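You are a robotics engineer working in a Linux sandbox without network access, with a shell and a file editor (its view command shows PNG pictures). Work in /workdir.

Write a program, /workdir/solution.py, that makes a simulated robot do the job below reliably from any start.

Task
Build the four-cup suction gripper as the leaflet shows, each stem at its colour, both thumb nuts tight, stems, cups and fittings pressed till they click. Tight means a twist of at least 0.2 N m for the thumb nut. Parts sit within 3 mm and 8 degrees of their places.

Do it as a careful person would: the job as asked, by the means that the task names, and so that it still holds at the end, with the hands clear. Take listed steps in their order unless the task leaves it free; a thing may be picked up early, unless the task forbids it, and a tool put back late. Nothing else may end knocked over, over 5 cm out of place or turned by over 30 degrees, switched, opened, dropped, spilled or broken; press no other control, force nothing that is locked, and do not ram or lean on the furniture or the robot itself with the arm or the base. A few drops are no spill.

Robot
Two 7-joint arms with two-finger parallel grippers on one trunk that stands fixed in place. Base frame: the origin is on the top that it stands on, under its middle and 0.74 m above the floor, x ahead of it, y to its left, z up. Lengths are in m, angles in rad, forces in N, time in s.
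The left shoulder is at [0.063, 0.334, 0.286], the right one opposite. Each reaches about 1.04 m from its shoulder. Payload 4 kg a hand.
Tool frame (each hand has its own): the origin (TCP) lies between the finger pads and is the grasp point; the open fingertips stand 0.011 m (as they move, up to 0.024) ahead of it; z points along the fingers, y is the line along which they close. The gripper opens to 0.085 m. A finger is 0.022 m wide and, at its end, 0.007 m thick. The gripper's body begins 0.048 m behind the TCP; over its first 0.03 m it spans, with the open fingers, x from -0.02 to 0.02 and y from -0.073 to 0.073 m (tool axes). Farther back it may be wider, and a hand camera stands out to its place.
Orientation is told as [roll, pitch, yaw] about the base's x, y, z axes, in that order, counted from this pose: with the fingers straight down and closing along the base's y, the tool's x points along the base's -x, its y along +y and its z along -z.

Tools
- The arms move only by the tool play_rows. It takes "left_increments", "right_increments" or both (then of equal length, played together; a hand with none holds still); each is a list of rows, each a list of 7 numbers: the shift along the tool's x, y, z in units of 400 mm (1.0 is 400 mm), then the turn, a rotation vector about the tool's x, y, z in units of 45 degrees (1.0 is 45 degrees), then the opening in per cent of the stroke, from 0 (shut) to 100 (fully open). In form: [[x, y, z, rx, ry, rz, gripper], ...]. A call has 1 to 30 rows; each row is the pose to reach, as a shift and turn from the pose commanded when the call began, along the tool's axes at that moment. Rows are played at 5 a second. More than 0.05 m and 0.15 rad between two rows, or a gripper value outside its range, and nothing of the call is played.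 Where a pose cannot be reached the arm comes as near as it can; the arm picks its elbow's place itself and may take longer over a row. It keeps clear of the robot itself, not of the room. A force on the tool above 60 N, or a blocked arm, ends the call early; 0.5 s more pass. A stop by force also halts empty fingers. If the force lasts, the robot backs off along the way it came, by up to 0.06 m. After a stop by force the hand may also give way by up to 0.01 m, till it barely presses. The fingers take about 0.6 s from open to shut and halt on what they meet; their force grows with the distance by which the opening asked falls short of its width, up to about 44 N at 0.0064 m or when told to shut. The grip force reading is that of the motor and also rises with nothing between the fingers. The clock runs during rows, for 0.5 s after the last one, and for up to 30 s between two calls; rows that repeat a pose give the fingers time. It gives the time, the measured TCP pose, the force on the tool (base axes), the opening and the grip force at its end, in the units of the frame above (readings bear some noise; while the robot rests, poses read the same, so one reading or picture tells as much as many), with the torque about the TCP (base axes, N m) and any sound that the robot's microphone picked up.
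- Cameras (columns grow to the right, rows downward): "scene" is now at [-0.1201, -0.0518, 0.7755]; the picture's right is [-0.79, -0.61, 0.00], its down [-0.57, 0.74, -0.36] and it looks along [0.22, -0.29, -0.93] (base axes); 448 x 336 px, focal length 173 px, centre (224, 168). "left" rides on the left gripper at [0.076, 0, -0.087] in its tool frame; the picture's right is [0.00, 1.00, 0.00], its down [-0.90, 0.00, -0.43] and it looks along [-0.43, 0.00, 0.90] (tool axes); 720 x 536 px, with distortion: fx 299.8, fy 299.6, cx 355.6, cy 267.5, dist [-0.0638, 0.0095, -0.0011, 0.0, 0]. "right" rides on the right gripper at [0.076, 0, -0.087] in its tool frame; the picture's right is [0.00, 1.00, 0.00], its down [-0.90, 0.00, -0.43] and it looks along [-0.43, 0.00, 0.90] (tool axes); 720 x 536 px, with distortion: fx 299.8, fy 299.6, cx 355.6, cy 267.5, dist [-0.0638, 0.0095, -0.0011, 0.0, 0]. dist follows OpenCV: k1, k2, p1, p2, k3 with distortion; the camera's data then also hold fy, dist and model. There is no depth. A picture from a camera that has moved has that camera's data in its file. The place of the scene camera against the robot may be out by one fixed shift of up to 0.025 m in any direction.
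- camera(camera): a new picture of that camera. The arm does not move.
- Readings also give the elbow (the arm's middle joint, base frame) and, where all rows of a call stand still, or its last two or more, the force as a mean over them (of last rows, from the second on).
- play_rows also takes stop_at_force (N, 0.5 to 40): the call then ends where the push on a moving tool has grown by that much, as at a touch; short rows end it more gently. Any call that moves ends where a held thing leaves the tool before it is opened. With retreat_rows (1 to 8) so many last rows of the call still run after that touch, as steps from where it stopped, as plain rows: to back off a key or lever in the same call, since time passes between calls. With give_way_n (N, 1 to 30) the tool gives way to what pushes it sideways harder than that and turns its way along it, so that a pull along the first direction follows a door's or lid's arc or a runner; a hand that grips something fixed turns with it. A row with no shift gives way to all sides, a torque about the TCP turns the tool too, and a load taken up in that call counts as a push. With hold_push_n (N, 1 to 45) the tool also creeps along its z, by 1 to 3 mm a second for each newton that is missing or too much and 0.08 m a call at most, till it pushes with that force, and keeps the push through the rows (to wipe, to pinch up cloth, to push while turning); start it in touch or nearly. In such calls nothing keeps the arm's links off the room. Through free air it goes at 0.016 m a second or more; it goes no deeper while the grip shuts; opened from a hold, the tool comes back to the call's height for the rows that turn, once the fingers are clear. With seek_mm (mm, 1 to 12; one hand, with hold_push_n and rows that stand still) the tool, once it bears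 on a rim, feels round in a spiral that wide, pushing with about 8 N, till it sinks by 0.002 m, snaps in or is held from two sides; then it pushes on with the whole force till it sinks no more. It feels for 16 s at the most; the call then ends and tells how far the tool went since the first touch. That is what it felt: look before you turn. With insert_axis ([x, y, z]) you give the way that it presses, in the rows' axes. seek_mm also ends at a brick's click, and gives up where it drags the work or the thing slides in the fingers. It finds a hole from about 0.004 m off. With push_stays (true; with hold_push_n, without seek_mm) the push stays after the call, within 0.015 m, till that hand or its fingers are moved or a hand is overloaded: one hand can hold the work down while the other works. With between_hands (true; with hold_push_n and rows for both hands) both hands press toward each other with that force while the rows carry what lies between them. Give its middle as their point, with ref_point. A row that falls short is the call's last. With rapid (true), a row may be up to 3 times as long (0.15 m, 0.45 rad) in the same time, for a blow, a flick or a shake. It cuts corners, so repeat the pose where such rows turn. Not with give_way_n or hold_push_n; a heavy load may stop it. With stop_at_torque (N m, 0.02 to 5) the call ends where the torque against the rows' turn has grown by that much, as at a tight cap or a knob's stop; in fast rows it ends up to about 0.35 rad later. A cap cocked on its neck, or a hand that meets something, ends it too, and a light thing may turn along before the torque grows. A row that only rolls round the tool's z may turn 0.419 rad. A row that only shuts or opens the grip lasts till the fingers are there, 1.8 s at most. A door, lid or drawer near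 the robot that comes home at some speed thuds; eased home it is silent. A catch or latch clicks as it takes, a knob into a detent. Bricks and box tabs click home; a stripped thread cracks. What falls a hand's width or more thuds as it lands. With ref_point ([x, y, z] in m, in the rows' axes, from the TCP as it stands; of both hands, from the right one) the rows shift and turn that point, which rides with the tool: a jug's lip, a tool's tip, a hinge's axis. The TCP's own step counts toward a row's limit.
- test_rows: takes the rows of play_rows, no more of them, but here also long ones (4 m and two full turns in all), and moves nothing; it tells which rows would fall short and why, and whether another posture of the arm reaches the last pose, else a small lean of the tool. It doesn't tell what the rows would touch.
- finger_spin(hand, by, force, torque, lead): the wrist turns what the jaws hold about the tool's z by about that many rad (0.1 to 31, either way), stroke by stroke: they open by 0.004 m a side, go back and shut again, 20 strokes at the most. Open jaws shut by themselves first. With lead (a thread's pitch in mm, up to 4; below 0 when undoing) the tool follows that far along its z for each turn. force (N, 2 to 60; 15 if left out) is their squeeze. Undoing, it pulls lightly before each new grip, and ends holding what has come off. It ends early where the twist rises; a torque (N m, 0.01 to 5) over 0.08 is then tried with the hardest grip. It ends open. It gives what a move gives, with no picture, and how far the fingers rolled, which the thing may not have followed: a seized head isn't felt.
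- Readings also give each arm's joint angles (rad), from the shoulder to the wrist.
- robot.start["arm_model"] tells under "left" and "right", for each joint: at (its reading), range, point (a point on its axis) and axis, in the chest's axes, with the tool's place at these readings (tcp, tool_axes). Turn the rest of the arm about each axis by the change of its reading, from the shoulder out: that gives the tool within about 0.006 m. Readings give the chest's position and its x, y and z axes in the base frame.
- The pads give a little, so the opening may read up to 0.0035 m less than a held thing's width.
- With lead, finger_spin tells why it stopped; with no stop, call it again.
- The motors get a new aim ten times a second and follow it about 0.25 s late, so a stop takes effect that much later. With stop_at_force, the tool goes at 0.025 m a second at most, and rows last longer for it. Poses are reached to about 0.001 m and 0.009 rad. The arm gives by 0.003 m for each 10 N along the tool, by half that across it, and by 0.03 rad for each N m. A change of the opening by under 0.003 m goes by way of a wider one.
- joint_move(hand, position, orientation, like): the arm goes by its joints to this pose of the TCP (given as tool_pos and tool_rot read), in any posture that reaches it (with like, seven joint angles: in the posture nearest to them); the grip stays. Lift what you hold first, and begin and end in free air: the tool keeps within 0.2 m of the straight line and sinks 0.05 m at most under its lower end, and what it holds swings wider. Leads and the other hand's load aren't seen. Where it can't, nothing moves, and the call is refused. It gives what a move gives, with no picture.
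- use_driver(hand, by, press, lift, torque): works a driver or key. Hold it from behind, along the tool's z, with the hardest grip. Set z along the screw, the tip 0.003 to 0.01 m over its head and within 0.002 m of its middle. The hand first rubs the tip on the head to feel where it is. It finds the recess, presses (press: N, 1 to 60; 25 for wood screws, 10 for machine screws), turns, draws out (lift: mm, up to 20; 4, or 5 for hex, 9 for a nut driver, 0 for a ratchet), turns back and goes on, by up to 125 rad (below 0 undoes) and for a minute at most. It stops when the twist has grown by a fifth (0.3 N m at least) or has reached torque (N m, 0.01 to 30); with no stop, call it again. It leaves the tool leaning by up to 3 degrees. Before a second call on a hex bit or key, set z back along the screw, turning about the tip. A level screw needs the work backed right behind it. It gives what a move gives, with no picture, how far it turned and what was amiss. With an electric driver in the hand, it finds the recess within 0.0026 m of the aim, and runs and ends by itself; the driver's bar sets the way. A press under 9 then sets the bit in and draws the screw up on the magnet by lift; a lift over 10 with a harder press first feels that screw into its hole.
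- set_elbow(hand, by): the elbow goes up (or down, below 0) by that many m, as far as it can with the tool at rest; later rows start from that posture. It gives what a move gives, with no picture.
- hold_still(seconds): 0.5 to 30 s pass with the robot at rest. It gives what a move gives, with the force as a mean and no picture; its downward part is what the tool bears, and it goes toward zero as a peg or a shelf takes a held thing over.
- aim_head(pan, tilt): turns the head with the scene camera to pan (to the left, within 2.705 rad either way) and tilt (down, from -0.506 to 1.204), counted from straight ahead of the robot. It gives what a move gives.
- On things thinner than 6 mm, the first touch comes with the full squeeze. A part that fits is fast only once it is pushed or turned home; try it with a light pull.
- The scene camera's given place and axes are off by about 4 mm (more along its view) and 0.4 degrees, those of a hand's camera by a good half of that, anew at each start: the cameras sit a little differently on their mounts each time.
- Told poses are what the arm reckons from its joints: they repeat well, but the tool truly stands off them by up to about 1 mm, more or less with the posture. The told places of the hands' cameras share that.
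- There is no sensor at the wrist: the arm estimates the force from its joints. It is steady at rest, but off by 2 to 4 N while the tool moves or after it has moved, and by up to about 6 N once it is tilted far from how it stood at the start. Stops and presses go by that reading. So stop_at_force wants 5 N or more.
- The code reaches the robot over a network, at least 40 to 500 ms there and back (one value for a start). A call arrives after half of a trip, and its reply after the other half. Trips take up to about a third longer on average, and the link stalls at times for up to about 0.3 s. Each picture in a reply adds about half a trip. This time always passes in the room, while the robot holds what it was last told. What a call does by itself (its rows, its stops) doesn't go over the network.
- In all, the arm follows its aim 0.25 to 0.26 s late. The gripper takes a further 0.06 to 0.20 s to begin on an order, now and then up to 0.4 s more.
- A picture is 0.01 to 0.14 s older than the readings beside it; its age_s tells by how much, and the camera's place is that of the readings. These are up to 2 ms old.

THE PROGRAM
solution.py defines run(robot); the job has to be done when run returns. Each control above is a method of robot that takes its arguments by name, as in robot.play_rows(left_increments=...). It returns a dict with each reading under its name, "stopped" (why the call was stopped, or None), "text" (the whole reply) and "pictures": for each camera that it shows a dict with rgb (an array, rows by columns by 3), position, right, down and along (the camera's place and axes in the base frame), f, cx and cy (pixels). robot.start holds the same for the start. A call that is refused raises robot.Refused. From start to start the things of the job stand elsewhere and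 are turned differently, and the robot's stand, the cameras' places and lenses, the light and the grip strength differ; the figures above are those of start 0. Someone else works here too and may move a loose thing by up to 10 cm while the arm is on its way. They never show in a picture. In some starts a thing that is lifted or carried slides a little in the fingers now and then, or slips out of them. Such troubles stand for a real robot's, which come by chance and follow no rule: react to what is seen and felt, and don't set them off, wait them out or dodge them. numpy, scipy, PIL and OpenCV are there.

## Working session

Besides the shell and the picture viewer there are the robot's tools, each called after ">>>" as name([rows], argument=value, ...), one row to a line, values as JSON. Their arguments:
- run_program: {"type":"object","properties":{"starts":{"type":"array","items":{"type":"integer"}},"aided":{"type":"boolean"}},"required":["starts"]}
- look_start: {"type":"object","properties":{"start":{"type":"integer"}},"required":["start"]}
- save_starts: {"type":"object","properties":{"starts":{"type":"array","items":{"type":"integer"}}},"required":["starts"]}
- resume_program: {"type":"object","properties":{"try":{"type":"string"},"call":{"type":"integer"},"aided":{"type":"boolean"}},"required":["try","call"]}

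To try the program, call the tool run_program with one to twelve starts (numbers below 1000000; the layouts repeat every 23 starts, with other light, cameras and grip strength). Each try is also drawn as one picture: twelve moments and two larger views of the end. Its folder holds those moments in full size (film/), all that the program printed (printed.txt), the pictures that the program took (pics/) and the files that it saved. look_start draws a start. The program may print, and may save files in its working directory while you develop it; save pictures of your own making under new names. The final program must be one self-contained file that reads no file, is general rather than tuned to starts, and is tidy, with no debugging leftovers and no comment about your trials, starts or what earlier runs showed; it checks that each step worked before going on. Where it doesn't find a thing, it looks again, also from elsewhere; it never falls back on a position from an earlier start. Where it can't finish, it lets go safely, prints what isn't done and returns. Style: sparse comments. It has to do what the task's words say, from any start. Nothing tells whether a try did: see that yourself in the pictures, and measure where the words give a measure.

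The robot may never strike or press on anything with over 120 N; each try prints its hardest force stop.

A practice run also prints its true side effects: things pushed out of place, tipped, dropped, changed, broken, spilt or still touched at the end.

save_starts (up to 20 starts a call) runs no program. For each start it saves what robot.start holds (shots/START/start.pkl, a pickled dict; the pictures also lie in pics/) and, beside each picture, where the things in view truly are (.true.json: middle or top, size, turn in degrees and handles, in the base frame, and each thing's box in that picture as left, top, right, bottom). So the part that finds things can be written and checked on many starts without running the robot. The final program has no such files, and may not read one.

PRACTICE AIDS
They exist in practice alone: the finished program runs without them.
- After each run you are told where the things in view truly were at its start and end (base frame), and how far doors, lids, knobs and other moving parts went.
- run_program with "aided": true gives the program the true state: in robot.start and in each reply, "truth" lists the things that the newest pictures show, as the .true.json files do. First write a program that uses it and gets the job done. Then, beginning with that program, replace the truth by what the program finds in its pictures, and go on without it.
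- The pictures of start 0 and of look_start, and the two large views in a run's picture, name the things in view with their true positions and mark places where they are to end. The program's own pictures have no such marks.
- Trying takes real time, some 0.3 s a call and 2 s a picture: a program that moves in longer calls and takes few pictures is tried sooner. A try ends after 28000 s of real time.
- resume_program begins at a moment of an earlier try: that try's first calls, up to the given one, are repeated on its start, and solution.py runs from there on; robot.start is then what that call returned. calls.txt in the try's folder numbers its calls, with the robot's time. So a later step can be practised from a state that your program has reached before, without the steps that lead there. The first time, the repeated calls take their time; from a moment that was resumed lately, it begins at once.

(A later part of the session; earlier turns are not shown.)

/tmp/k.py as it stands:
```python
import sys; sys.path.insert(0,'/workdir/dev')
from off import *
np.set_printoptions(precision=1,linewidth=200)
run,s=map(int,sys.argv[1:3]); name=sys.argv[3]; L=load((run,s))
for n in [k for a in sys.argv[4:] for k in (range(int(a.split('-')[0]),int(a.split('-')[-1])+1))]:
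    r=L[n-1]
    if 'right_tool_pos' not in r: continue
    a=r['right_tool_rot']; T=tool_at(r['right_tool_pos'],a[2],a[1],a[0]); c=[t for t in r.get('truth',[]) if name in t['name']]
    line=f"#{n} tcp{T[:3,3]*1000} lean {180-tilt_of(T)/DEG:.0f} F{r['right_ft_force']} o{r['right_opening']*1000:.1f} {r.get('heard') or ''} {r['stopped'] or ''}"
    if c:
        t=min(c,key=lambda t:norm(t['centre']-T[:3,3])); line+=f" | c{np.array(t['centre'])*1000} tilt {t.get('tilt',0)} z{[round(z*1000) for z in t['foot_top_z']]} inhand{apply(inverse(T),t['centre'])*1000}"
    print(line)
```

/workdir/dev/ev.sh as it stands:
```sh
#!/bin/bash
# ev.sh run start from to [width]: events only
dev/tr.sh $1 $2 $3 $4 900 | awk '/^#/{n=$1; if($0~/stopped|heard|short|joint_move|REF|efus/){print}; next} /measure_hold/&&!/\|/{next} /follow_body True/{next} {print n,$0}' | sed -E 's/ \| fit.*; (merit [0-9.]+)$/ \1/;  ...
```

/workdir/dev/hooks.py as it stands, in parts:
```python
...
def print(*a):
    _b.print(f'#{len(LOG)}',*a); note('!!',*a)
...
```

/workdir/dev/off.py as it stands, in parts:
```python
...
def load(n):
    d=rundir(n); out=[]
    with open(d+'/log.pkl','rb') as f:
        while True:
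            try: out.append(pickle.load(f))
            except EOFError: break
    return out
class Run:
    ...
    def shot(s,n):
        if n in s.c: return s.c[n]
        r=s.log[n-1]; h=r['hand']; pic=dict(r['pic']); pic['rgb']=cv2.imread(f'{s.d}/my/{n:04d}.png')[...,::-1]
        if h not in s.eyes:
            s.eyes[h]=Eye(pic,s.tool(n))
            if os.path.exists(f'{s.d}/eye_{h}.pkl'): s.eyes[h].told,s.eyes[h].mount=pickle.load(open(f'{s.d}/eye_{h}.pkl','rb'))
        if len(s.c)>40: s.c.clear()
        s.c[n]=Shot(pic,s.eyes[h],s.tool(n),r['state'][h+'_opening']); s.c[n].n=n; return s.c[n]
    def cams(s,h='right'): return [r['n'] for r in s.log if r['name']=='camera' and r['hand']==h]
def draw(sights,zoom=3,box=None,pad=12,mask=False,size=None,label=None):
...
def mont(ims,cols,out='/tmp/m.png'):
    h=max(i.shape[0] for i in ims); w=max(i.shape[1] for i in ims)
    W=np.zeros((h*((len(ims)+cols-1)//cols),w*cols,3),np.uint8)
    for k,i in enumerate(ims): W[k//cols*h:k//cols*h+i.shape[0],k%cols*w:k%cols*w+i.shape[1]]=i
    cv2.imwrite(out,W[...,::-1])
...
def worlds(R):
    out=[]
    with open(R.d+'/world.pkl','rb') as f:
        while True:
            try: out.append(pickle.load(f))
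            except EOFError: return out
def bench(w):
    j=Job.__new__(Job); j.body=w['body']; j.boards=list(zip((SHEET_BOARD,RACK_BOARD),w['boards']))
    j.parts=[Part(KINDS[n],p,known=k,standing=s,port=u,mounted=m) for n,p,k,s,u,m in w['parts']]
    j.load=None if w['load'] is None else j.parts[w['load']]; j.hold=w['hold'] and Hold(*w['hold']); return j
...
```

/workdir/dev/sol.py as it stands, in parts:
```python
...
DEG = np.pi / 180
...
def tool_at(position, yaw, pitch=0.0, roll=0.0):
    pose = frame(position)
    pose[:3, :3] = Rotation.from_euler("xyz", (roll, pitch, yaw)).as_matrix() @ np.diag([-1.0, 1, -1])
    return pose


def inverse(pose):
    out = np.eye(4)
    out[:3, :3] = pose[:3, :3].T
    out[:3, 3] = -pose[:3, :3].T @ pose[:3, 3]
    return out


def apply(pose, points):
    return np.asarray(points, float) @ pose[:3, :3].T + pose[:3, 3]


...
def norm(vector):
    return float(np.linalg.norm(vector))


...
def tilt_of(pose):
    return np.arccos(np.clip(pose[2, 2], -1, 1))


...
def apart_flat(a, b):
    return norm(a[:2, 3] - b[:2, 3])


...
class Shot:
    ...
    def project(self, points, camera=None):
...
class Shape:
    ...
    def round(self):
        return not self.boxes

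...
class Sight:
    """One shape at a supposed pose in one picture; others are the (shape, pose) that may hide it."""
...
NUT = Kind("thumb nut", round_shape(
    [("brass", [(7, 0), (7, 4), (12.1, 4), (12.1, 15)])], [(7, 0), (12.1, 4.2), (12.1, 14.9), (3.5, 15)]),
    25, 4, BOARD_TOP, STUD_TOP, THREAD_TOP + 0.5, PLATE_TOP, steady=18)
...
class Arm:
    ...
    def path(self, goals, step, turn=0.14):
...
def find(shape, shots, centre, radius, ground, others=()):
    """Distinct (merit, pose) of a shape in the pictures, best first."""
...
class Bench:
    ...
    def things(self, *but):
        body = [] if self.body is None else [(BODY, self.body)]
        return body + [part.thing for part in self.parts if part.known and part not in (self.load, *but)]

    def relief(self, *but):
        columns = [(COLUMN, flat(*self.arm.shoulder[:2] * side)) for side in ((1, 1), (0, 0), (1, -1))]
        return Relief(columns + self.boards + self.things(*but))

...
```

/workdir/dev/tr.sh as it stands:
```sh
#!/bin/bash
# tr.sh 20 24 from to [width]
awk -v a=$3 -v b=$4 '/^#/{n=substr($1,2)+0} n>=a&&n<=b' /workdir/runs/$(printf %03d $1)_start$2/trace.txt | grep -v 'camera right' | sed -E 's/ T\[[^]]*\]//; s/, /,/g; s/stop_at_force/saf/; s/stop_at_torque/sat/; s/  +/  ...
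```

```bash
cd /workdir; cat /tmp/t3.py; dev/ev.sh 22 34 120 420 260 | head -60
```

```text
import sys,time; sys.path.insert(0,'/workdir/dev')
from mock import *
rng=np.random.default_rng(int(sys.argv[1]))
for kind,port in ((PLUG,96),(NUT,64),(COUPLER,-128),(SENSOR,0),(SILENCER,128),(STEMS['green'],32),(CUP,32)):
  t=time.time(); print(kind.name,len(other_holds(kind)),'holds %.1fs'%(time.time()-t))
  for trial in range(4):
    r,j=mockjob(); j.body=flat(.315,-.31,0,np.pi/2); part=next(p for p in j.parts if p.kind is kind); part.port=port; rel=j.relief(part)
    tilt=[0,90,90,180][trial]*DEG
    while True:
        P=flat(rng.uniform(.15,.36) if trial else rng.uniform(.16,.24),rng.uniform(-.5,.1) if trial else -.3,0,rng.uniform(0,6.3))@frame(rotvec=(0,tilt,0))@frame(-kind.shape.middle); pts=apply(P,kind.shape.skin); h=rel.heights(pts)
        if np.ptp(h)<1e-3: P=raised(P,h[0]-pts[:,2].min()); break
    seats=same_poses(kind,j.place(part,kind.lowered)); out=f'  {P[:3,3].round(2)} ax{P[:3,2].round(1)}:'; t=time.time()
    for k in range(5):
        try: tool,w=plan_grasp(j.arm,rel,kind,P,seats,[])
        except Mishap as e: out+=' NOGRASP'; break
        H=inverse(tool)@P
        if kind is PLUG and H[2,2]>.1: H=turned_over(H,PLUG.shape)
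        hold=Hold(H,w); out+=f' [lean {180-tilt_of(tool)/DEG:.0f} a {hold.askew/DEG:.0f} w {w:.0f}]'; j.arm.aim=tool
        s=stance(j.arm,rel,hold,seats)
        if s is not None: out+=' mount'; break
        try: d=plan_set_down(j.arm,rel,kind,hold)
        except Trouble: out+=' NOPLACE'; break
        P=d@H; pts=apply(P,kind.shape.skin); P=raised(P,rel.heights(pts).max()-pts[:,2].min()); out+=f' down{P[:2,3].round(2)} t{tilt_of(P)/DEG:.0f}'
    print(out,'%.0fs'%(time.time()-t))
#122 272.5 r {saf: 6} p[311.6,-305.6,65.7] r[0.0,0.002,1.576] F[-1.0,0.1,-2.0] o0.052 g20.4 {stopped: row 9: force}
#123 273.6 r {saf: 6} p[311.8,-305.4,65.7] r[0.0,0.002,1.576] F[0.0,-0.2,-1.2] o0.052 g20.6 {stopped: row 2: force}
#132  check_seated EXC merit 0.59
#132  !! port plate: it does not sit in its place; trying again
#138  spot 
#138  find port plate 5s [(0.6,[312,-305,45],3),(0.41,[312,-369,49],4),(0.34,[312,-241,41],3)]
#138  settle [311.9,-305.1,45.1] tilt 3 ax [-0.0,0.06,1.0] yaw 90.3 standing False | 
#138  grasp [311.8,-303.9,65.9] tilt 177 ax [0.0,-0.06,-1.0] yaw -89.7 52
#140  confirm [311.7,-305.2,44.9] tilt 3 ax [-0.0,0.06,1.0] yaw 90.3 merit 0.59
#146  measure_hold [-0.2,-0.1,20.8] tilt 180 ax [-0.0,-0.0,-1.0] yaw -179.6
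#150 325.2 r {saf: 6} p[311.5,-305.0,66.0] r[-0.007,-0.002,-1.562] F[-0.2,-0.2,-1.3] o0.052 g20.8 {stopped: row 9: force}
#151 326.2 r {saf: 6} p[311.6,-305.0,66.0] r[-0.007,-0.002,-1.564] F[-1.1,-0.2,-1.8] o0.052 g21.0 {stopped: row 2: force}
#161  check_seated EXC merit 0.59
#161  !! port plate: it does not sit in its place; trying again
#167  spot 
#167  find port plate 6s [(0.6,[311,-306,45],3),(0.39,[312,-370,49],3),(0.33,[311,-242,42],3),(0.27,[314,-434,58],7)]
#167  settle [311.5,-305.8,45.3] tilt 3 ax [-0.0,0.06,1.0] yaw 90.4 standing False | 
#167  grasp [311.4,-304.5,66.0] tilt 177 ax [0.0,-0.06,-1.0] yaw -89.6 52
#169  confirm [311.5,-305.7,45.1] tilt 3 ax [-0.0,0.06,1.0] yaw 90.4 merit 0.61
#175  measure_hold [0.0,-0.1,20.6] tilt 179 ax [-0.01,0.01,-1.0] yaw 179.9
#179 384.0 r {saf: 6} p[311.8,-304.8,69.8] r[0.009,-0.007,-1.572] F[0.0,-0.3,-0.3] o0.052 g20.8 {stopped: row 8: force}
#180 385.2 r {saf: 6} p[311.5,-305.4,68.2] r[0.009,-0.006,-1.571] F[-0.3,0.7,-0.9] o0.052 g21.0 {stopped: row 3: force}
#181 386.5 r {saf: 6} p[311.6,-305.5,65.7] r[0.009,-0.007,-1.571] F[-1.3,-0.2,-0.5] o0.052 g21.1 {stopped: row 3: force}
#182 387.6 r {saf: 6} p[311.7,-305.4,65.6] r[0.003,-0.007,-1.571] F[-2.0,-0.3,-0.9] o0.052 g20.4 {stopped: row 2: force}
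#192  check_seated EXC merit 0.60
#192  !! port plate: it does not sit in its place; trying again
#198  spot 
#198  find port plate 6s [(0.6,[312,-306,45],3),(0.4,[312,-369,49],3)]
#198  settle [311.7,-305.5,45.0] tilt 3 ax [-0.0,0.06,1.0] yaw 90.4 standing False | 
#198  grasp [311.6,-304.3,65.8] tilt 177 ax [0.0,-0.06,-1.0] yaw -89.6 52
#200  confirm [311.5,-305.6,44.8] tilt 3 ax [0.0,0.06,1.0] yaw 90.5 merit 0.60
#206  measure_hold [0.3,-0.1,20.5] tilt 179 ax [-0.0,0.01,-1.0] yaw 180.0
#210 445.4 r {saf: 6} p[312.7,-305.8,81.0] r[0.005,-0.007,-1.565] F[-0.1,0.4,-0.8] o0.052 g20.8 {stopped: row 4: force}
#211 446.5 r {saf: 6} p[312.4,-305.7,81.0] r[0.005,-0.007,-1.564] F[-0.9,-0.7,-1.6] o0.052 g21.3 {stopped: row 2: force}
#213  measure_hold [0.2,-0.1,20.4] tilt 179 ax [0.02,0.01,-1.0] yaw 179.9
#217 455.8 r {saf: 6} p[311.9,-305.6,65.6] r[0.007,0.016,-1.571] F[-0.5,0.5,-1.3] o0.052 g20.9 {stopped: row 9: force}
#218 456.9 r {saf: 6} p[311.9,-305.3,65.7] r[0.007,0.016,-1.571] F[-0.9,-1.7,-1.1] o0.052 g21.2 {stopped: row 2: force}
#225 475.7 r joint_move { [0.12215856775797854,0.3,0,2.1,0,0.8,-1.6921517405502404]} p[336.0,-302.7,210.0] r[-0.002,-0.002,1.572] F[-1.5,-0.1,0.0] o0.0848 g0.1 
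#230  check_seated EXC merit 0.60
#230  !! port plate: it does not sit in its place; trying again
#236  spot 
#236  find port plate 6s [(0.61,[312,-305,45],3),(0.41,[312,-369,49],3)]
#236  settle [311.8,-305.0,45.1] tilt 3 ax [-0.0,0.06,1.0] yaw 90.1 standing False | 
#236  grasp [311.7,-303.8,65.9] tilt 177 ax [0.0,-0.06,-1.0] yaw -89.9 52
#238  confirm [311.7,-305.0,45.0] tilt 3 ax [-0.0,0.06,1.0] yaw 90.1 merit 0.61
#244  measure_hold [0.6,-0.1,20.8] tilt 180 ax [-0.0,0.0,-1.0] yaw -179.9
#248 523.2 r {saf: 6} p[311.8,-305.5,65.7] r[0.0,-0.002,-1.567] F[-2.2,-0.5,-1.6] o0.052 g20.7 {stopped: row 9: force}
#249 524.4 r {saf: 6} p[311.9,-305.8,65.9] r[-0.001,-0.002,-1.567] F[-1.8,0.0,-1.2] o0.052 g20.7 {stopped: row 2: force}
#259  check_seated EXC merit 0.61
#259  !! port plate: it does not sit in its place; trying again
#265  spot 
#265  find port plate 6s [(0.61,[312,-306,45],3),(0.39,[312,-370,49],3),(0.25,[314,-434,60],8)]
#265  settle [311.6,-305.8,45.4] tilt 3 ax [-0.01,0.06,1.0] yaw 90.4 standing False | 
#265  grasp [311.4,-304.6,66.2] tilt 177 ax [0.01,-0.06,-1.0] yaw -89.6 52
#267  confirm [311.5,-305.8,45.2] tilt 3 ax [-0.0,0.06,1.0] yaw 90.4 merit 0.60
#273  measure_hold [-0.1,-0.1,20.7] tilt 180 ax [0.0,0.0,-1.0] yaw 180.0
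#277 582.2 r {saf: 6} p[312.8,-305.5,81.3] r[0.002,0.002,-1.562] F[-0.9,0.2,-1.9] o0.052 g21.0 {stopped: row 4: force}
#278 583.4 r {saf: 6} p[312.7,-305.6,79.1] r[0.004,0.002,-1.562] F[-0.4,-0.7,-0.6] o0.052 g20.7 {stopped: row 2: force}
#279 584.8 r {saf: 6} p[312.7,-305.5,76.6] r[0.004,0.002,-1.562] F[-0.1,-0.2,-0.5] o0.052 g20.4 {stopped: row 4: force}
#280 586.0 r {saf: 6} p[312.5,-305.3,75.7] r[0.003,0.0,-1.563] F[-0.8,0.0,-1.0] o0.052 g21.2 {stopped: row 3: force}
```

```bash
cd /workdir; for s in 29 30 31 32 33 34 35 36 37 38 39 40; do echo "== $s"; grep -E "^ *check_seated" runs/022_start$s/trace.txt | head -4 | sed -E 's/, /,/g' | cut -c1-230; done
```

```text
== 29
   check_seated None | fit 0.88 [-0.3,0.5,-0.4,4.2,2.6,2.7] ; merit 0.71
   check_seated None | fit 0.94 [-0.7,1.2,-0.1,-2.6,-7.5,-0.9] ; merit 0.56
   check_seated None | fit 0.91 [-0.0,-1.0,0.2,-10.7,21.5,0.0] ; merit 0.70
== 30
   check_seated None | fit 0.89 [0.3,-0.4,-0.2,5.3,5.3,5.7] ; merit 0.74
   check_seated None | fit 0.94 [0.1,0.7,-0.3,0.9,-14.9,11.9] ; merit 0.57
   check_seated None | fit 0.90 [0.4,-0.6,0.2,27.5,28.8,-0.1] ; merit 0.72
== 31
   check_seated EXC | fit 0.81 [0.7,0.7,7.7,-71.0,1.0,5.0] ; merit 0.65 ; fit 0.92 [1.2,-0.2,9.4,-82.1,11.2,2.2] ; merit 0.80
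   check_seated None | fit 0.87 [-0.1,0.4,-0.1,6.2,-1.9,-4.6] ; merit 0.70
   check_seated EXC | fit 0.89 [0.2,1.0,6.4,57.2,-11.8,5.8] ; merit 0.58 ; fit 0.91 [1.6,0.7,6.8,57.8,-13.8,-3.4] ; merit 0.71
   check_seated None | fit 0.96 [0.9,-0.4,0.1,-0.6,-12.1,-5.1] ; merit 0.60
== 32
   check_seated None | fit 0.88 [0.2,-0.7,-0.1,7.1,5.8,2.4] ; merit 0.69
   check_seated EXC | fit 0.97 [-0.6,0.5,6.3,-56.7,-3.0,5.8] ; merit 0.76 ; fit 0.93 [-0.4,0.4,6.2,-59.6,0.9,4.7] ; merit 0.77
   check_seated None | fit 0.96 [1.0,-0.8,0.1,-1.0,-4.3,-2.3] ; merit 0.72
== 33
   check_seated None | fit 0.86 [0.4,0.4,-0.1,5.8,0.5,1.0] ; merit 0.71
   check_seated None | fit 0.96 [-0.4,0.3,-0.3,-0.0,-10.1,8.2] ; merit 0.76
   check_seated None | fit 0.88 [0.5,-0.8,0.2,4.6,36.6,-0.2] ; merit 0.70
   check_seated None | fit 0.85 [0.3,-0.7,0.2,2.7,38.5,-0.2] ; merit 0.67
== 34
   check_seated None | fit 0.88 [0.5,0.2,0.1,7.0,2.7,2.4] ; merit 0.70
   check_seated EXC | fit 0.96 [0.4,-0.1,6.4,-56.1,-3.3,9.5] ; merit 0.54 ; fit 0.87 [1.2,0.2,6.6,-58.7,-5.0,7.1] ; merit 0.59
   check_seated EXC | fit 0.96 [0.2,-0.5,6.3,-56.9,-2.1,10.2] ; merit 0.55 ; fit 0.88 [1.0,-0.0,6.6,-59.3,-3.0,8.9] ; merit 0.59
   check_seated EXC | fit 0.96 [-0.7,-0.5,6.3,-55.5,-3.1,3.0] ; merit 0.54 ; fit 0.88 [-0.0,0.1,6.4,-58.7,-2.2,2.1] ; merit 0.60
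== 35
   check_seated None | fit 0.89 [0.4,-0.6,0.2,8.7,4.6,0.9] ; merit 0.71
   check_seated None | fit 0.96 [0.9,0.8,0.1,2.5,-4.0,-5.1] ; merit 0.68
   check_seated None | fit 0.83 [-0.2,-0.6,0.5,9.7,23.1,-0.0] ; merit 0.67
== 36
   check_seated None | fit 0.92 [0.2,0.2,0.1,3.7,3.8,1.7] ; merit 0.75
   check_seated None | fit 0.91 [-1.0,-0.4,-0.0,2.3,-14.3,0.6] ; merit 0.60
== 37
   check_seated None | fit 0.93 [0.1,0.5,0.5,1.4,0.1,-0.7] ; merit 0.75
   check_seated None | fit 0.96 [1.0,-0.4,0.1,1.6,-10.5,0.0] ; merit 0.58
== 38
   check_seated None | fit 0.88 [-0.4,-0.4,-0.3,9.5,2.3,0.2] ; merit 0.73
   check_seated None | fit 0.94 [0.4,-1.1,-0.4,1.3,-12.0,10.4] ; merit 0.69
   check_seated None | fit 0.89 [0.0,-0.0,0.3,6.7,40.8,0.0] ; merit 0.72
   check_seated None | fit 0.87 [0.0,-0.3,0.4,-6.0,29.1,-0.1] ; merit 0.69
== 39
   check_seated None | fit 0.89 [0.4,1.1,-0.3,4.4,1.8,-0.6] ; merit 0.71
   check_seated None | fit 0.95 [0.8,1.0,0.0,-0.9,-1.2,-0.7] ; merit 0.55
   check_seated None | fit 0.95 [-0.4,-0.7,0.4,9.2,26.4,-0.0] ; merit 0.71
== 40
   check_seated None | fit 0.89 [0.2,-0.6,0.3,7.3,-0.0,-1.3] ; merit 0.70
   check_seated None | fit 0.96 [1.0,-0.3,0.1,3.0,-7.1,-5.0] ; merit 0.58
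   check_seated None | fit 0.95 [-0.4,-0.4,0.5,17.3,17.4,-0.1] ; merit 0.71
   check_seated None | fit 0.82 [0.3,-0.6,0.3,-0.4,19.8,-0.0] ; merit 0.65
```

```bash
cd /workdir; cat > /tmp/q.py <<'E'
import sys; sys.path.insert(0,'/workdir/dev')
from off import *
np.set_printoptions(precision=1,linewidth=200)
for s in range(29,41):
    L=load((22,s)); print('==',s); out=[]
    for i,r in enumerate(L):
        if r['name']=='play_rows' and r['args'].get('stop_at_force')==6 and 0.045<r['right_opening']<0.055 and r['right_grip_force']>2:
            p=np.array(r['right_tool_pos']); tr=r['truth']
            c=[t for t in tr if t['name'] in('port plate','gasket') and norm(np.array(t['centre'])[:2]-p[:2])<0.02]; b=[t for t in tr if t['name']=='gripper body']
            if not c or not b: continue
            t=max(c,key=lambda t:t['centre'][2]); b=b[0]
            out.append(f"#{r['n']} {t['name'][:2]} d{((np.array(t['centre'])-b['centre'])[:2]*1000).round().astype(int)} y{(t['yaw']-b['yaw']+90)%180-90:.0f} z{t['centre'][2]*1000-t['size'][2]*500:.0f} t{t.get('tilt',0)}{'S' if r['stopped'] else ''}")
    print(' | '.join(out))
E
python3 /tmp/q.py; grep -E "^#(12[0-5]|14[89]|15[0-2]) " runs/022_start34/trace.txt | sed -E 's/, /,/g' | cut -c1-170
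```

```text
== 29
#106 ga d[0 0] y0 z39 t0 | #121 po d[0 1] y0 z40 t0
== 30
#106 ga d[1 0] y0 z39 t0 | #121 po d[0 1] y0 z41 t1
== 31
#115 ga d[0 0] y0 z45 t4S | #116 ga d[0 0] y0 z44 t5S | #143 ga d[-1  1] y-1 z39 t1 | #159 po d[0 1] y0 z45 t3S | #160 po d[0 1] y0 z45 t3S | #187 po d[0 0] y-1 z40 t1
== 32
#121 ga d[ 0 -1] y0 z38 t0 | #136 po d[ 1 -1] y0 z49 t0S | #137 po d[ 1 -1] y0 z49 t0S | #143 po d[1 0] y1 z45 t3S | #144 po d[1 0] y1 z45 t3S | #171 po d[1 0] y0 z45 t3S | #172 po d[ 1 -1] y0 z39 t0
== 33
#115 ga d[0 1] y0 z48 t0S | #116 ga d[1 1] y0 z39 t0 | #131 po d[1 1] y0 z45 t3S | #132 po d[1 1] y0 z45 t3S | #138 po d[1 1] y0 z49 t0S | #139 po d[1 1] y0 z49 t0S | #145 po d[1 1] y0 z49 t0S | #146 po d[1 1] y0 z49 t0S | #152 po d[0 1] y0 z40 t0
== 34
#106 ga d[0 1] y0 z48 t0S | #107 ga d[0 1] y0 z38 t0 | #122 po d[1 0] y0 z45 t3S | #123 po d[1 0] y0 z45 t3S | #150 po d[0 0] y0 z45 t3S | #151 po d[1 0] y0 z45 t3S | #179 po d[1 0] y0 z49 t0S | #180 po d[ 1 -1] y0 z47 t2S | #181 po d[1 0] y0 z45 t3S | #182 po d[1 0] y0 z45 t3S | #210 po d[ 2 -1] y0 z61 t0S | #211 po d[ 2 -1] y0 z61 t1S | #217 po d[1 0] y0 z45 t3S | #218 po d[1 0] y0 z45 t3S | #248 po d[1 0] y0 z45 t3S | #249 po d[ 1 -1] y0 z45 t3S | #277 po d[ 2 -1] y1 z60 t2S | #278 po d[ 2 -1] y1 z59 t2S | #279 po d[ 2 -1] y1 z56 t5S | #280 po d[ 2 -1] y1 z55 t5S | #286 po d[1 0] y0 z45 t3S | #287 po d[1 0] y0 z45 t3S | #315 po d[ 2 -1] y1 z60 t3S | #316 po d[1 0] y0 z53 t6S | #317 po d[1 0] y0 z49 t5S | #318 po d[1 0] y0 z45 t3S | #319 po d[ 1 -1] y0 z45 t3S | #347 po d[ 1 -1] y0 z45 t3S | #348 po d[ 1 -1] y0 z45 t3S | #376 po d[ 2 -1] y0 z60 t1S | #377 po d[ 2 -1] y0 z55 t5S | #378 po d[2 0] y0 z55 t5S | #384 po d[ 2 -1] y0 z61 t0S | #385 po d[ 2 -1] y0 z61 t0S | #391 po d[ 2 -1] y0 z61 t0S | #392 po d[2 0] y0 z60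 t3S | #398 po d[ 1 -1] y0 z39 t0
== 35
#115 ga d[0 0] y0 z39 t0 | #130 po d[0 1] y0 z39 t0
== 36
#106 ga d[0 0] y0 z39 t1 | #121 po d[-1 -1] y0 z39 t0
== 37
#106 ga d[-1  0] y-1 z38 t0 | #121 po d[0 1] y-1 z49 t0S | #122 po d[0 1] y0 z49 t0S | #128 po d[-1  1] y0 z49 t0S | #129 po d[0 1] y0 z49 t0S | #135 po d[0 0] y-1 z45 t2S | #136 po d[0 0] y0 z40 t1
== 38
#106 ga d[0 1] y0 z48 t0S | #107 ga d[-1  0] y0 z39 t0 | #122 po d[0 1] y0 z49 t0S | #123 po d[0 1] y0 z49 t0S | #129 po d[-1  1] y0 z49 t0S | #130 po d[0 1] y0 z49 t0S | #136 po d[0 0] y0 z40 t0
== 39
#106 ga d[0 1] y0 z49 t0S | #107 ga d[0 1] y0 z49 t0S | #113 ga d[1 0] y0 z39 t0 | #128 po d[1 0] y0 z40 t0
== 40
#115 ga d[1 0] y0 z39 t0 | #130 po d[1 0] y0 z39 t0
#120 268.5 r   p[311.6,-304.9,96.7] r[0.0,0.002,1.576] F[-0.6,0.5,0.7] T[-0.25,-0.16,-0.01] o0.052 g21.3 
#121 270.1 r   p[311.4,-305.3,84.8] r[0.0,0.002,1.576] F[-0.2,-0.1,-1.2] T[-0.12,-0.04,-0.03] o0.052 g20.3 
#122 272.5 r  {'stop_at_force': 6} p[311.6,-305.6,65.7] r[0.0,0.002,1.576] F[-1.0,0.1,-2.0] T[-0.12,-0.12,-0.02] o0.052 g20.4 {'stopped': 'row 9: force'}
#123 273.6 r  {'stop_at_force': 6} p[311.8,-305.4,65.7] r[0.0,0.002,1.576] F[0.0,-0.2,-1.2] T[-0.02,0.02,-0.02] o0.052 g20.6 {'stopped': 'row 2: force'}
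#124 274.7 r   p[311.8,-305.5,65.7] r[0.0,0.002,1.576] F[0.4,-0.4,0.0] T[-0.01,0.04,0.0] o0.0659 g0.0 
#125 275.7 r   p[312.1,-305.4,87.8] r[-0.002,0.0,1.574] F[-1.5,-0.1,0.9] T[-0.13,-0.25,-0.1] o0.0659 g0.2 
#148 321.2 r   p[312.4,-305.3,96.8] r[-0.007,-0.002,-1.562] F[-1.0,-0.1,-1.8] T[-0.05,-0.06,0.09] o0.052 g20.6 
#149 322.7 r   p[312.6,-305.2,85.0] r[-0.007,-0.002,-1.562] F[0.0,0.4,-0.6] T[-0.17,0.04,-0.01] o0.052 g20.9 
#150 325.2 r  {'stop_at_force': 6} p[311.5,-305.0,66.0] r[-0.007,-0.002,-1.562] F[-0.2,-0.2,-1.3] T[-0.06,-0.12,0.06] o0.052 g20.8 {'stopped': 'row 9: force'}
#151 326.2 r  {'stop_at_force': 6} p[311.6,-305.0,66.0] r[-0.007,-0.002,-1.564] F[-1.1,-0.2,-1.8] T[-0.03,-0.13,0.0] o0.052 g21.0 {'stopped': 'row 2: force'}
#152 327.3 r   p[312.0,-305.0,66.0] r[-0.007,-0.002,-1.564] F[-1.4,0.5,0.6] T[-0.14,-0.25,0.0] o0.0659 g0.1 
```

```bash
cd /workdir; cat dev/dbg.py; cat build.sh; ls dev shots; cat dev/mock.py
```

```text
# ---- development only
import pickle as _pk, os as _os
np.set_printoptions(precision=4, suppress=True, linewidth=170)
_call = Link.call
LOG = []
VERBOSE = [True]
def _logged(self, name, **a):
    r = _call(self, name, **a)
    n = len(LOG) + 1
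    h = a.get('hand') or a.get('camera') or ('left' if 'left_increments' in a else 'right')
    rec = {k: v for k, v in r.items() if k != 'pictures'}
    rec.update(n=n, name=name, args=a, hand=h)
    if name == 'camera':
        pic = dict(r['pictures'][h]); _os.makedirs('my', exist_ok=True)
        cv2.imwrite(f'my/{n:04d}.png', np.asarray(pic.pop('rgb'))[..., ::-1], [cv2.IMWRITE_PNG_COMPRESSION, 1])
        rec['pic'] = pic; rec['state'] = {k: v for k, v in self.state.items() if k not in ('pictures', 'truth')}
    LOG.append(rec)
    with open('log.pkl', 'ab') as f: _pk.dump(rec, f)
    if 'clock' in r:
        extra = {k: v for k, v in r.items() if not k.startswith(('left_', 'right_', 'chest', 'left joints', 'right joints', 'head')) and k not in ('text', 'truth', 'pictures', 'clock') and not k.startswith('stopped in') and v is not None}
        if extra.get('stopped'): extra['stopped'] = extra['stopped'].replace('stopped in ', '').replace(' (right hand)', '').replace('the force on the tool changed by as much as was asked', 'force').replace('the torque grew by the amount asked', 'torque').split('; the commanded pose')[0]
        opt = {k: v for k, v in a.items() if 'increments' not in k and k != 'hand'}
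        line = f"#{n} {r['clock']} {h[0]} {'' if name == 'play_rows' else name} {opt or ''} p{[round(1000 * v, 1) for v in r[h + '_tool_pos']]} r{r[h + '_tool_rot']} F{r[h + '_ft_force']} T{r[h + '_torque']} o{r[h + '_opening']} g{r[h + '_grip_force']} {extra or ''}"
    else:
        line = f"#{n} {name} {h} {r['text'] if name != 'camera' else ''}"
    with open('trace.txt', 'a') as f: f.write(line + '\n')
    if VERBOSE[0]: print(line)
    return r
Link.call = _logged
def truth(link, name):
    for r in reversed([link.robot.start] + LOG):
        t = [t for t in r.get('truth', []) if t['name'] == name]
        if t: return t
    return []
def tpose(t): return flat(t['centre'][0], t['centre'][1], t['foot_top_z'][0], t['yaw'] * DEG)
def note(*a):
    line = ' '.join(str(x) for x in a)
    with open('trace.txt', 'a') as f: f.write('   ' + line + '\n')
    if VERBOSE[0]: print('  ', line)

#!/bin/bash
# build.sh            -> final solution.py from src/
# build.sh exp.py     -> src/ + dev/dbg.py + exp.py
cd /workdir
if [ -z "$1" ]; then cat src/*.py > solution.py; else cat src/*.py dev/dbg.py "$@" > solution.py; fi
cat src/*.py > dev/sol.py
python3 -m py_compile solution.py
dev:
__pycache__
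cache.pkl
col.py
dbg.py
e1.py
e2.py
e3.py
e4.py
e9.py
ed.py
ev.sh
hooks.py
kin.py
mock.py
mont.py
off.py
sol.py
src_old
tr.sh
x.py

shots:
0
1
10
11
12
13
14
15
16
17
18
19
2
20
21
22
3
4
5
6
7
8
9
# kinematic mock: perception replaced by truth, to catch coding errors
import sys,time,copy; sys.path.insert(0,'/workdir/dev')
from off import *
import sol
NAMES={PLUG:'filter plug',NUT:'thumb nut',GASKET:'gasket',PLATE:'port plate',COUPLER:'hose coupler',SENSOR:'vacuum sensor',SILENCER:'brass silencer',CUP:'bellows cup',**{k:c+' cup stem' for c,k in STEMS.items()}}
def layout(job):
    b1=flat(0.202,-0.62,0,np.pi/2); b2=flat(0.202,0,0,np.pi/2)
    job.boards=[(SHEET_BOARD,b1),(RACK_BOARD,b2)]; job.body=job.body_home=flat(0.2,-0.31,0,1.4)
    L=[(GASKET,.196,-.62),(PLATE,.114,-.62),(PLUG,.247,-.725),(PLUG,.29,-.695),(PLUG,.29,-.545),(PLUG,.247,-.515),(NUT,.248,-.65),(NUT,.248,-.59),(COUPLER,.267,-.07),(SENSOR,.267,0),(SILENCER,.267,.07)]
    L+=[(STEMS[c],.122,y) for c,y in (('yellow',-.09),('blue',-.03),('red',.03),('green',.09))]+[(CUP,.194,y) for y in (-.09,-.03,.03,.09)]
    job.parts=[Part(k,flat(x,y,k.stands*MM,0 if k.shape.round else np.pi/2)) for k,x,y in L]
class Robot:
    class Refused(Exception): pass
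    def __init__(s):
        s.start=pickle.load(open('/workdir/shots/8/start.pkl','rb')); s.st={k:v for k,v in s.start.items() if k!='pictures'}; s.n=0; s.turn=0; s.snapped=set()
        s.P={h:tool_at(s.st[h+'_tool_pos'],*s.st[h+'_tool_rot'][::-1]) for h in('left','right')}
    def camera(s,camera): s.st['clock']+=.5; s.n+=1; return {'pictures':s.start['pictures']}
    def play_rows(s,**a):
        h='left' if 'left_increments' in a else 'right'; rows=a[h+'_increments']; P0=last=s.P[h]; s.n+=1
        assert 0<len(rows)<=30; st=s.st; st['stopped']=None; st['heard']=None; st['text']=''; j=s.job
        for r in rows:
            P=P0@frame(np.array(r[:3])*.4,np.array(r[3:6])*np.pi/4); rv=rotvec_of(inverse(last)@P); k=3 if a.get('rapid') else 1
            assert apart(P,last)<=.05*k and (norm(rv)<=.15*k or norm(rv[:2])<1e-2 and norm(rv)<=.419),(apart(P,last),rv)
            if h=='right':
                d,b,bend,tw=j.arm.posture(P)
                if d<.245 or bend<.1 or abs(tw)>2.8: print('  awkward',P[:3,3],d,bend,tw)
            st['clock']+=max(.2,apart(P,last)/.025 if 'stop_at_force' in a else 0); last=P
            if 'stop_at_torque' in a:
                s.turn+=rv[2]
                if s.turn>38: st['stopped']='the torque grew'; break
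        if last[2,3]>.13: s.turn=0
        s.P[h]=last; st['clock']+=.8; g=rows[-1][6]/100*STROKE; w=0
        for p in j.parts:
            q=apply(inverse(last)@(last@j.hold.pose if p is j.load else p.pose),p.kind.shape.skin); m=(abs(q[:,0])<.011)&(q[:,2]<finger_reach(p.kind.width*MM)-.002)&(q[:,2]>-.03)&(abs(q[:,1])<st[h+'_opening']/2+.001)
            if m.any(): w=max(w,2*abs(q[m,1]).max())
        st[h+'_opening']=max(g,w); st[h+'_grip_force']=30*(w>g or g==0); st[h+'_tool_pos']=list(last[:3,3]); st[h+'_tool_rot']=list(Rotation.from_matrix(last[:3,:3]@np.diag([-1,1,-1])).as_euler('xyz'))
        key=None
        if j.load and j.load.kind in FITTINGS and last[0,3]>.3 and (last@j.hold.pose)[2,3]<j.load.kind.seated*MM-.001: key=j.load
        if not j.load and abs(g-.021)<1e-4 and last[0,3]>.3 and .14<last[2,3]<.1425: key=round(last[1,3],2)
        if key is not None and key not in s.snapped: s.snapped.add(key); st['heard']='snap'
        return copy.deepcopy(st)
def mockjob():
    r=Robot(); j=Job(r); r.job=j; layout(j); return r,j
if __name__=='__main__':
    r=Robot(); init=Job.__init__
    def i2(s,robot): init(s,robot); robot.job=s
    Job.__init__=i2; Job.survey=lambda s:(layout(s),s.helper.move(HELPER_REST)); Job.confirm=lambda s,p,q:np.eye(4); Job.measure_hold=lambda s,q:None
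    Job.follow_body=lambda s,q,r=0:True; Job.check_seated=lambda *a:None; Job.pocket_filled=lambda *a:True; Job.find_body=lambda s,p:s.move_body(flat(.315,-.31,0,np.pi/2))
    inst=Job.install
    def i3(s,*a): t=time.time(); p=inst(s,*a); print(a[0].name,a[1],'clock %.0f calls %d cpu %.1f'%(r.st['clock'],r.n,time.time()-t)); return p
    Job.install=i3; run(r); print(r.st['clock'],r.n)
```

```bash
cd /workdir; cat > /tmp/slides.py <<'E'
import sys; sys.path.insert(0,'/workdir/dev')
from off import *
np.set_printoptions(precision=1,linewidth=200)
for run in map(int,sys.argv[1:]):
  for d in sorted(glob.glob(f'/workdir/runs/{run:03d}_*')):
    s=int(d.split('start')[1]); L=load((run,s)); prev=None; carries=0
    for r in L:
        if 'right_tool_pos' not in r: continue
        a=r['right_tool_rot']; T=tool_at(r['right_tool_pos'],a[2],a[1],a[0]); tip=apply(T,(0,0,.02))
        held=r['right_grip_force']>2 and r['right_opening']>.004
        c=[t for t in r.get('truth',[]) if t['name']!='gripper body' and 'size' in t and (prev is None or t['name']==prev[0])]
        if not c: prev=None; continue
        t=min(c,key=lambda t:norm(t['centre']-tip)); h=apply(inverse(T),t['centre'])*1000; tilt=abs(t.get('tilt',0)-(180-tilt_of(T)/DEG))
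        if prev and r['name']=='play_rows' and r['args'].get('right_increments') and r['args']['right_increments'][-1][6]<=prev[3]+.01 and (apart_flat(T,prev[4])>.02 or T[2,3]>prev[4][2,3]+.004):
            carries+=apart_flat(T,prev[4])>.1
            if norm(h-prev[1])>2.2 or not held: print(run,s,f"#{r['n']}",t['name'],'d',h-prev[1],f'tilt {prev[2]:.0f}->{tilt:.0f}','' if held else f"LOST at {np.array(t['centre'])*1000} tilt {t.get('tilt')}")
        prev=(t['name'],h,tilt,r['args']['right_increments'][-1][6],T) if held and r['args'].get('right_increments') else None
E
python3 /tmp/slides.py 19 20 22
```

```text
19 24 #39 thumb nut d [-4.2 58.4 73.7] tilt 0->0 LOST at [ 234. -652.   16.] tilt 0
19 27 #30 gasket d [-0.5  0.5 20. ] tilt 0->0 LOST at [ 196. -620.   22.] tilt 0
20 24 #299 vacuum sensor d [-0.   0.   2.6] tilt 0->0 
20 24 #315 brass silencer d [ 73.1 -24.4  61.8] tilt 0->96 LOST at [364. -76.   9.] tilt 96
20 26 #135 thumb nut d [-3.8 92.8 55.5] tilt 1->0 LOST at [ 259. -523.   16.] tilt 0
20 26 #327 thumb nut d [25.6 -5.9 80.8] tilt 9->2 LOST at [ 320. -281.   63.] tilt 2
22 32 #74 filter plug d [44.6 95.3 30.7] tilt 0->0 LOST at [ 269. -698.   15.] tilt 0
22 33 #129 port plate d [ 0.2 -0.6  4.8] tilt 0->0 
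22 33 #235 thumb nut d [ 35.2 109.1  51.9] tilt 1->180 LOST at [ 281. -624.   16.] tilt 180
22 33 #542 green cup stem d [-0.4  0.4  2.4] tilt 0->1 
22 34 #1072 brass silencer d [-0.4  0.3 19.6] tilt 0->0 
22 34 #1073 brass silencer d [ 100.6 -339.8   84.5] tilt 0->0 
22 34 #1092 brass silencer d [-0.3 -0.9 20.1] tilt 0->0 
22 34 #1093 brass silencer d [  81.3 -326.4   84.7] tilt 0->0 
22 34 #1111 brass silencer d [ 0.2  0.4 20. ] tilt 0->0 
22 34 #1112 brass silencer d [  96.5 -317.4   83.6] tilt 0->0 
22 34 #1130 brass silencer d [ 0.8  0.3 19.6] tilt 0->0 
22 34 #1131 brass silencer d [ -26.4 -320.8   84.4] tilt 0->0 
22 36 #136 thumb nut d [-10.1 111.3  62.1] tilt 0->0 LOST at [ 255. -508.   16.] tilt 0
```

```bash
cd /workdir; dev/ev.sh 22 33 233 403 170; python3 /tmp/k.py 22 33 nut 240 247 252 260 272 280 300 310 318 330 345 360 375 390| cut -c1-170;  dev/ev.sh 22 34 940 1075 170 | tail -32
```

```text
#235 514.8 r p[277.9,-509.2,87.9] r[0.005,0.002,2.857] F[0.7,-0.9,-0.9] o0.0 g36.5 {stopped: row 8: the held thing left the tool}
#235  !! thumb nut: it slipped out of the fingers; trying again
#241 528.2 r joint_move { [-0.862995396709717,0.3,0,2.1,0,0.8,1.4432070417458744]} p[248.5,-559.7,210.0] r[0.002,-0.003,-2.562] F[1.5,-1.4,-2.7] o0.0853 g0.1 
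#244  spot 
#244  find thumb nut 2s [(0.72,[282,-624,4],5)]
#244  settle [281.7,-624.5,4.0] tilt 5 ax [-0.06,0.06,1.0] yaw 111.8 standing False | 
#244  grasp [281.5,-624.2,33.4] tilt 175 ax [0.06,-0.06,-1.0] yaw 133.9 24.0
#246  confirm [280.5,-624.6,3.8] tilt 4 ax [0.03,0.07,1.0] yaw 111.5 merit 0.56
#252  measure_hold [-1.7,0.1,28.9] tilt 179 ax [-0.01,0.01,-1.0] yaw 22.2
#260  !! thumb nut: it is not on its stud; trying again
#267  spot 
#267  find thumb nut 2s [(0.61,[309,-373,63],172)]
#267  settle [309.2,-372.8,63.3] tilt 172 ax [-0.13,-0.04,-0.99] yaw -167.5 standing False | 
#267  grasp [319.3,-377.3,73.6] tilt 124 ax [-0.75,0.35,-0.56] yaw 151.0 24.0
#269  confirm [309.0,-372.8,63.0] tilt 175 ax [-0.08,-0.03,-1.0] yaw -167.5 merit 0.43
#283  spot 
#283  find thumb nut 2s [(0.42,[299,-526,20],86)]
#289  spot 
#289  find thumb nut 2s [(0.43,[299,-523,19],84)]
#295  spot 
#295  find thumb nut 2s [(0.51,[287,-538,7],40)]
#301  spot 
#301  find thumb nut 2s [(0.38,[297,-523,15],66)]
#301  settle [286.6,-538.0,7.0] tilt 40 ax [0.38,0.51,0.77] yaw 40.4 standing False | 
#301  grasp [290.6,-532.6,32.5] tilt 180 ax [0.0,0.0,-1.0] yaw 53.5 24.0
#303  confirm [287.2,-537.6,7.6] tilt 37 ax [0.28,0.53,0.8] yaw 43.0 merit 0.25
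#309  measure_hold [7.3,-1.1,25.6] tilt 136 ax [-0.69,-0.01,-0.72] yaw 12.5
#318  !! thumb nut: it is not on its stud; trying again
#325  spot 
#325  find thumb nut 2s [(0.36,[318,-306,56],69)]
#331  spot 
#331  find thumb nut 2s [(0.34,[318,-309,49],40)]
#337  spot 
#337  find thumb nut 1s [(0.14,[317,-298,69],133),(0.12,[313,-319,56],61)]
#343  spot 
#343  find thumb nut 2s [(0.18,[314,-302,62],104),(0.13,[315,-293,71],138)]
#348 779.3 r joint_move { [-1.207714694420712,0.3,0,2.1,0,0.8,1.5829792694085008]} p[240.3,-819.5,209.9] r[-0.005,-0.005,-2.765] F[0.7,-1.0,-0.8] o0.0853 g0.0 
#351  spot 
#351  find thumb nut 0s []
#358  spot 
#358  find thumb nut 1s [(0.13,[69,9,15],133),(0.13,[101,42,50],131),(0.12,[267,74,44],97),(0.11,[140,11,49],46),(0.08,[263,75,54],157)]
#358  settle [318.2,-306.4,55.6] tilt 69 ax [-0.05,-0.93,0.36] yaw -94.5 standing False | 
#358  grasp [317.1,-325.4,75.2] tilt 161 ax [0.02,0.32,-0.95] yaw 86.8 24.0
#361  confirm [318.2,-306.4,55.6] tilt 69 ax [-0.05,-0.93,0.36] yaw -94.5 merit 0.15
#361  !! thumb nut: it is not where it was; trying again
#368  spot 
#368  find thumb nut 2s [(0.49,[307,-317,60],91)]
#368  settle [306.9,-317.1,59.7] tilt 91 ax [1.0,0.04,-0.01] yaw 1.6 standing False | 
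#368  grasp [327.3,-316.4,74.6] tilt 139 ax [-0.65,-0.02,-0.76] yaw -178.0 24.0
#370  confirm [307.1,-316.8,60.7] tilt 91 ax [1.0,0.03,-0.01] yaw 1.5 merit 0.57
#376  measure_hold [-6.0,-0.0,23.6] tilt 129 ax [0.78,-0.0,-0.63] yaw 162.2
#379 851.5 r {saf: 6} p[302.6,-386.2,80.7] r[-0.004,0.894,-2.044] F[0.5,-1.4,-1.9] o0.0255 g44.9 {stopped: row 5: force}
#380 852.9 r {saf: 6} p[302.3,-385.7,80.9] r[-0.004,0.895,-2.044] F[0.7,-1.0,-1.0] o0.0255 g44.9 {stopped: row 3: force}
#382  measure_hold [-5.9,-0.0,23.6] tilt 129 ax [0.78,-0.0,-0.63] yaw 162.2
#385 859.9 r {saf: 6} p[302.2,-386.1,80.5] r[0.0,0.897,-2.035] F[1.4,-2.0,-1.4] o0.0255 g44.9 {stopped: row 5: force}
#386 861.3 r {saf: 6} p[302.4,-385.9,80.7] r[-0.002,0.892,-2.042] F[-0.7,-2.8,-0.9] o0.0255 g45.1 {stopped: row 3: force}
#388  measure_hold [-6.0,0.0,23.7] tilt 129 ax [0.78,-0.0,-0.63] yaw 162.1
#391 868.5 r {saf: 6} p[303.4,-386.0,81.1] r[-0.002,0.892,-2.042] F[1.0,-2.0,-1.0] o0.0255 g44.5 {stopped: row 5: force}
#392 869.9 r {saf: 6} p[303.1,-385.9,81.1] r[-0.002,0.893,-2.042] F[1.4,-1.2,-2.0] o0.0255 g45.0 {stopped: row 3: force}
#394  measure_hold [-6.0,0.0,23.6] tilt 129 ax [0.78,-0.0,-0.63] yaw 162.1
#397 877.0 r {saf: 6} p[301.0,-385.8,80.7] r[0.005,0.895,-2.037] F[2.3,-0.3,-0.9] o0.0255 g44.0 {stopped: row 5: force}
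#398 879.0 r {saf: 6} p[301.3,-387.0,74.6] r[-0.003,0.899,-2.045] F[1.7,-2.4,-2.3] o0.0255 g45.1 {stopped: row 5: force}
#240 tcp[ 248.7 -559.7  209.8] lean 0 F[0.8, -0.9, -0.8] o85.3   | c[ 281. -624.   16.] tilt 180 z[8, 23] inhand[ -8.   70.5 194.2]
#252 tcp[ 310.1 -374.2  110.4] lean 0 F[1.6, 0.0, -1.1] o26.0   | c[ 308. -373.   92.] tilt 176 z[84, 101] inhand[-2.4  0.4 18.4]
#260 tcp[ 308.6 -371.9   84.1] lean 0 F[-1.3, 0.9, 6.4] o13.3   | c[ 309. -373.   56.] tilt 180 z[48, 64] inhand[-1.   0.3 28.1]
#272 tcp[ 318.4 -377.6   73.8] lean 53 F[4.1, -1.5, -2.4] o38.5   | c[ 309. -373.   56.] tilt 180 z[48, 63] inhand[ 8.  -0.8 19. ]
#318 tcp[ 308.9 -372.2   82.3] lean 0 F[1.0, -0.2, 0.4] o14.8   | c[ 309. -367.   77.] tilt 91 z[61, 92] inhand[5.2 0.  5.3]
#345 tcp[ 240.4 -819.9  159.8] lean 0 F[-1.3, 0.3, -0.2] o85.3   | c[ 309. -245.   56.] tilt 0 z[48, 63] inhand[ 276.1 -508.9  103.7]
#360 tcp[ 299.2 -208.2  129.8] lean 15 F[1.1, 0.0, -1.1] o38.5  
#375 tcp[ 327.8 -316.    96.1] lean 41 F[3.7, -0.4, -0.8] o25.5   | c[ 315. -316.   81.] tilt 90 z[64, 99] inhand[ 0.1 -0.4 19.8]
#390 tcp[ 303.6 -385.9   83. ] lean 51 F[0.6, -2.6, -2.0] o25.5   | c[ 311. -372.   70.] tilt 2 z[62, 78] inhand[-0.2  0.3 20.4]
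#984  find green stem 0s []
#984  settle [279.4,-550.7,61.0] tilt 179 ax [0.01,-0.01,-1.0] yaw 172.6 standing False | 
#984  grasp [278.3,-550.3,33.8] tilt 131 ax [-0.69,0.32,-0.65] yaw 155.3 16.0
#986  confirm [279.5,-550.5,61.7] tilt 179 ax [0.01,-0.01,-1.0] yaw 172.6 merit 0.43
#993 1991.5 r {saf: 6} p[249.4,-579.3,34.5] r[-0.002,-0.871,2.351] F[0.5,1.1,2.6] o0.0157 g20.2 {stopped: row 9: force}
#1001  spot 
#1001  find green stem 2s [(0.4,[250,-581,9],1)]
#1007  spot 
#1007  find green stem 2s [(0.34,[250,-581,8],2)]
#1013  spot 
#1013  find green stem 2s [(0.39,[250,-577,7],6),(0.36,[249,-590,18],89)]
#1019  spot 
#1019  find green stem 2s [(0.35,[249,-583,2],48)]
#1022 2057.3 r joint_move { [0.19390223196379164,0.3,0,2.1,0,0.8,1.0224498765130363]} p[332.6,-281.5,209.7] r[-0.002,0.002,-1.929] F[-1.7,1.2,1.0] o0.0851 g0.1 
#1027  spot 
#1027  find green stem 2s [(0.1,[334,-253,83],147),(0.1,[341,-283,52],156),(0.09,[343,-210,48],103),(0.08,[326,-218,64],101),(0.07,[343,-223,46],106)]
#1033  spot 
#1033  find green stem 0s []
#1033  settle [249.9,-580.1,8.0] tilt 0 ax [0.0,0.0,1.0] yaw -153.8 standing True merit 0.40
#1033  grasp [249.9,-580.1,63.1] tilt 180 ax [0.0,-0.0,-1.0] yaw 161.2 16
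#1035  confirm [250.3,-580.0,8.0] tilt 0 ax [0.0,0.0,1.0] yaw -153.8 merit 0.39
#1041  measure_hold [-0.4,-0.2,55.1] tilt 180 ax [0.0,-0.0,-1.0] yaw -45.0
#1048 2105.7 r p[309.6,-273.9,94.5] r[-0.003,-0.002,1.557] F[-1.5,0.5,6.1] o0.016 g20.7 {heard: snap}
#1050  install ======== blue stem 96
#1050  grasp [122.1,-30.3,66.1] tilt 180 ax [0.0,0.0,-1.0] yaw -163.0 16
#1051  confirm [122.1,-29.9,11.0] tilt 0 ax [0.0,0.0,1.0] yaw -58.0 merit 0.42
#1057  measure_hold [-0.1,0.1,55.0] tilt 180 ax [0.0,0.0,-1.0] yaw -105.0
#1064 2131.2 r p[310.7,-209.4,94.1] r[-0.002,0.002,-2.895] F[-2.6,2.2,6.2] o0.016 g20.9 {heard: snap}
#1066  install ======== bellows cup -96
#1066  grasp [194.1,-90.1,43.0] tilt 180 ax [0.0,0.0,-1.0] yaw -131.4 34
#1067  confirm [194.1,-90.0,8.0] tilt 0 ax [0.0,0.0,1.0] yaw -86.4 merit 0.65
#1073  measure_hold [-0.2,-0.1,35.0] tilt 180 ax [-0.0,0.0,-1.0] yaw -45.0
```

```bash
cd /workdir; cat > /tmp/q.py <<'E'
import sys; sys.path.insert(0,'/workdir/dev')
from off import *
R=Run((22,33)); W=worlds(R); ims=[]
for n in (244,283,295,325):
    j=bench([w for w in W if w['n']==n][0]); part=[p for p in j.parts if p.kind is NUT and not p.mounted][0]
    ns=[k for k in R.cams() if k<=n][-3:]; shots=[R.shot(k) for k in ns]
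    T=[[ (t['centre'],t.get('tilt',0)) for t in R.log[k-1]['truth'] if t['name']=='thumb nut' and abs(t['centre'][1]+.245)>.01] for k in ns]
    c=np.array([t for t in T if t][0][0][0]); f=find(NUT.shape,shots,c,0.3,j.relief(part),j.things(part)); m,P=f[0]
    print(n,T,round(m,2),apply(P,NUT.shape.middle),tilt_of(P)/DEG)
    for q in shots:
        u,v=q.project(c).astype(int); box=(u-35,v-35,u+35,v+35); ims+=[draw(q,3,box),draw([Sight(q,NUT.shape,P)],3,box)]
mont(ims,6)
E
python3 /tmp/q.py
```

```text
Traceback (most recent call last):
  File "/tmp/q.py", line 5, in <module>
    j=bench([w for w in W if w['n']==n][0]); part=[p for p in j.parts if p.kind is NUT and not p.mounted][0]
            ~~~~~~~~~~~~~~~~~~~~~~~~~~~^^^
IndexError: list index out of range
```

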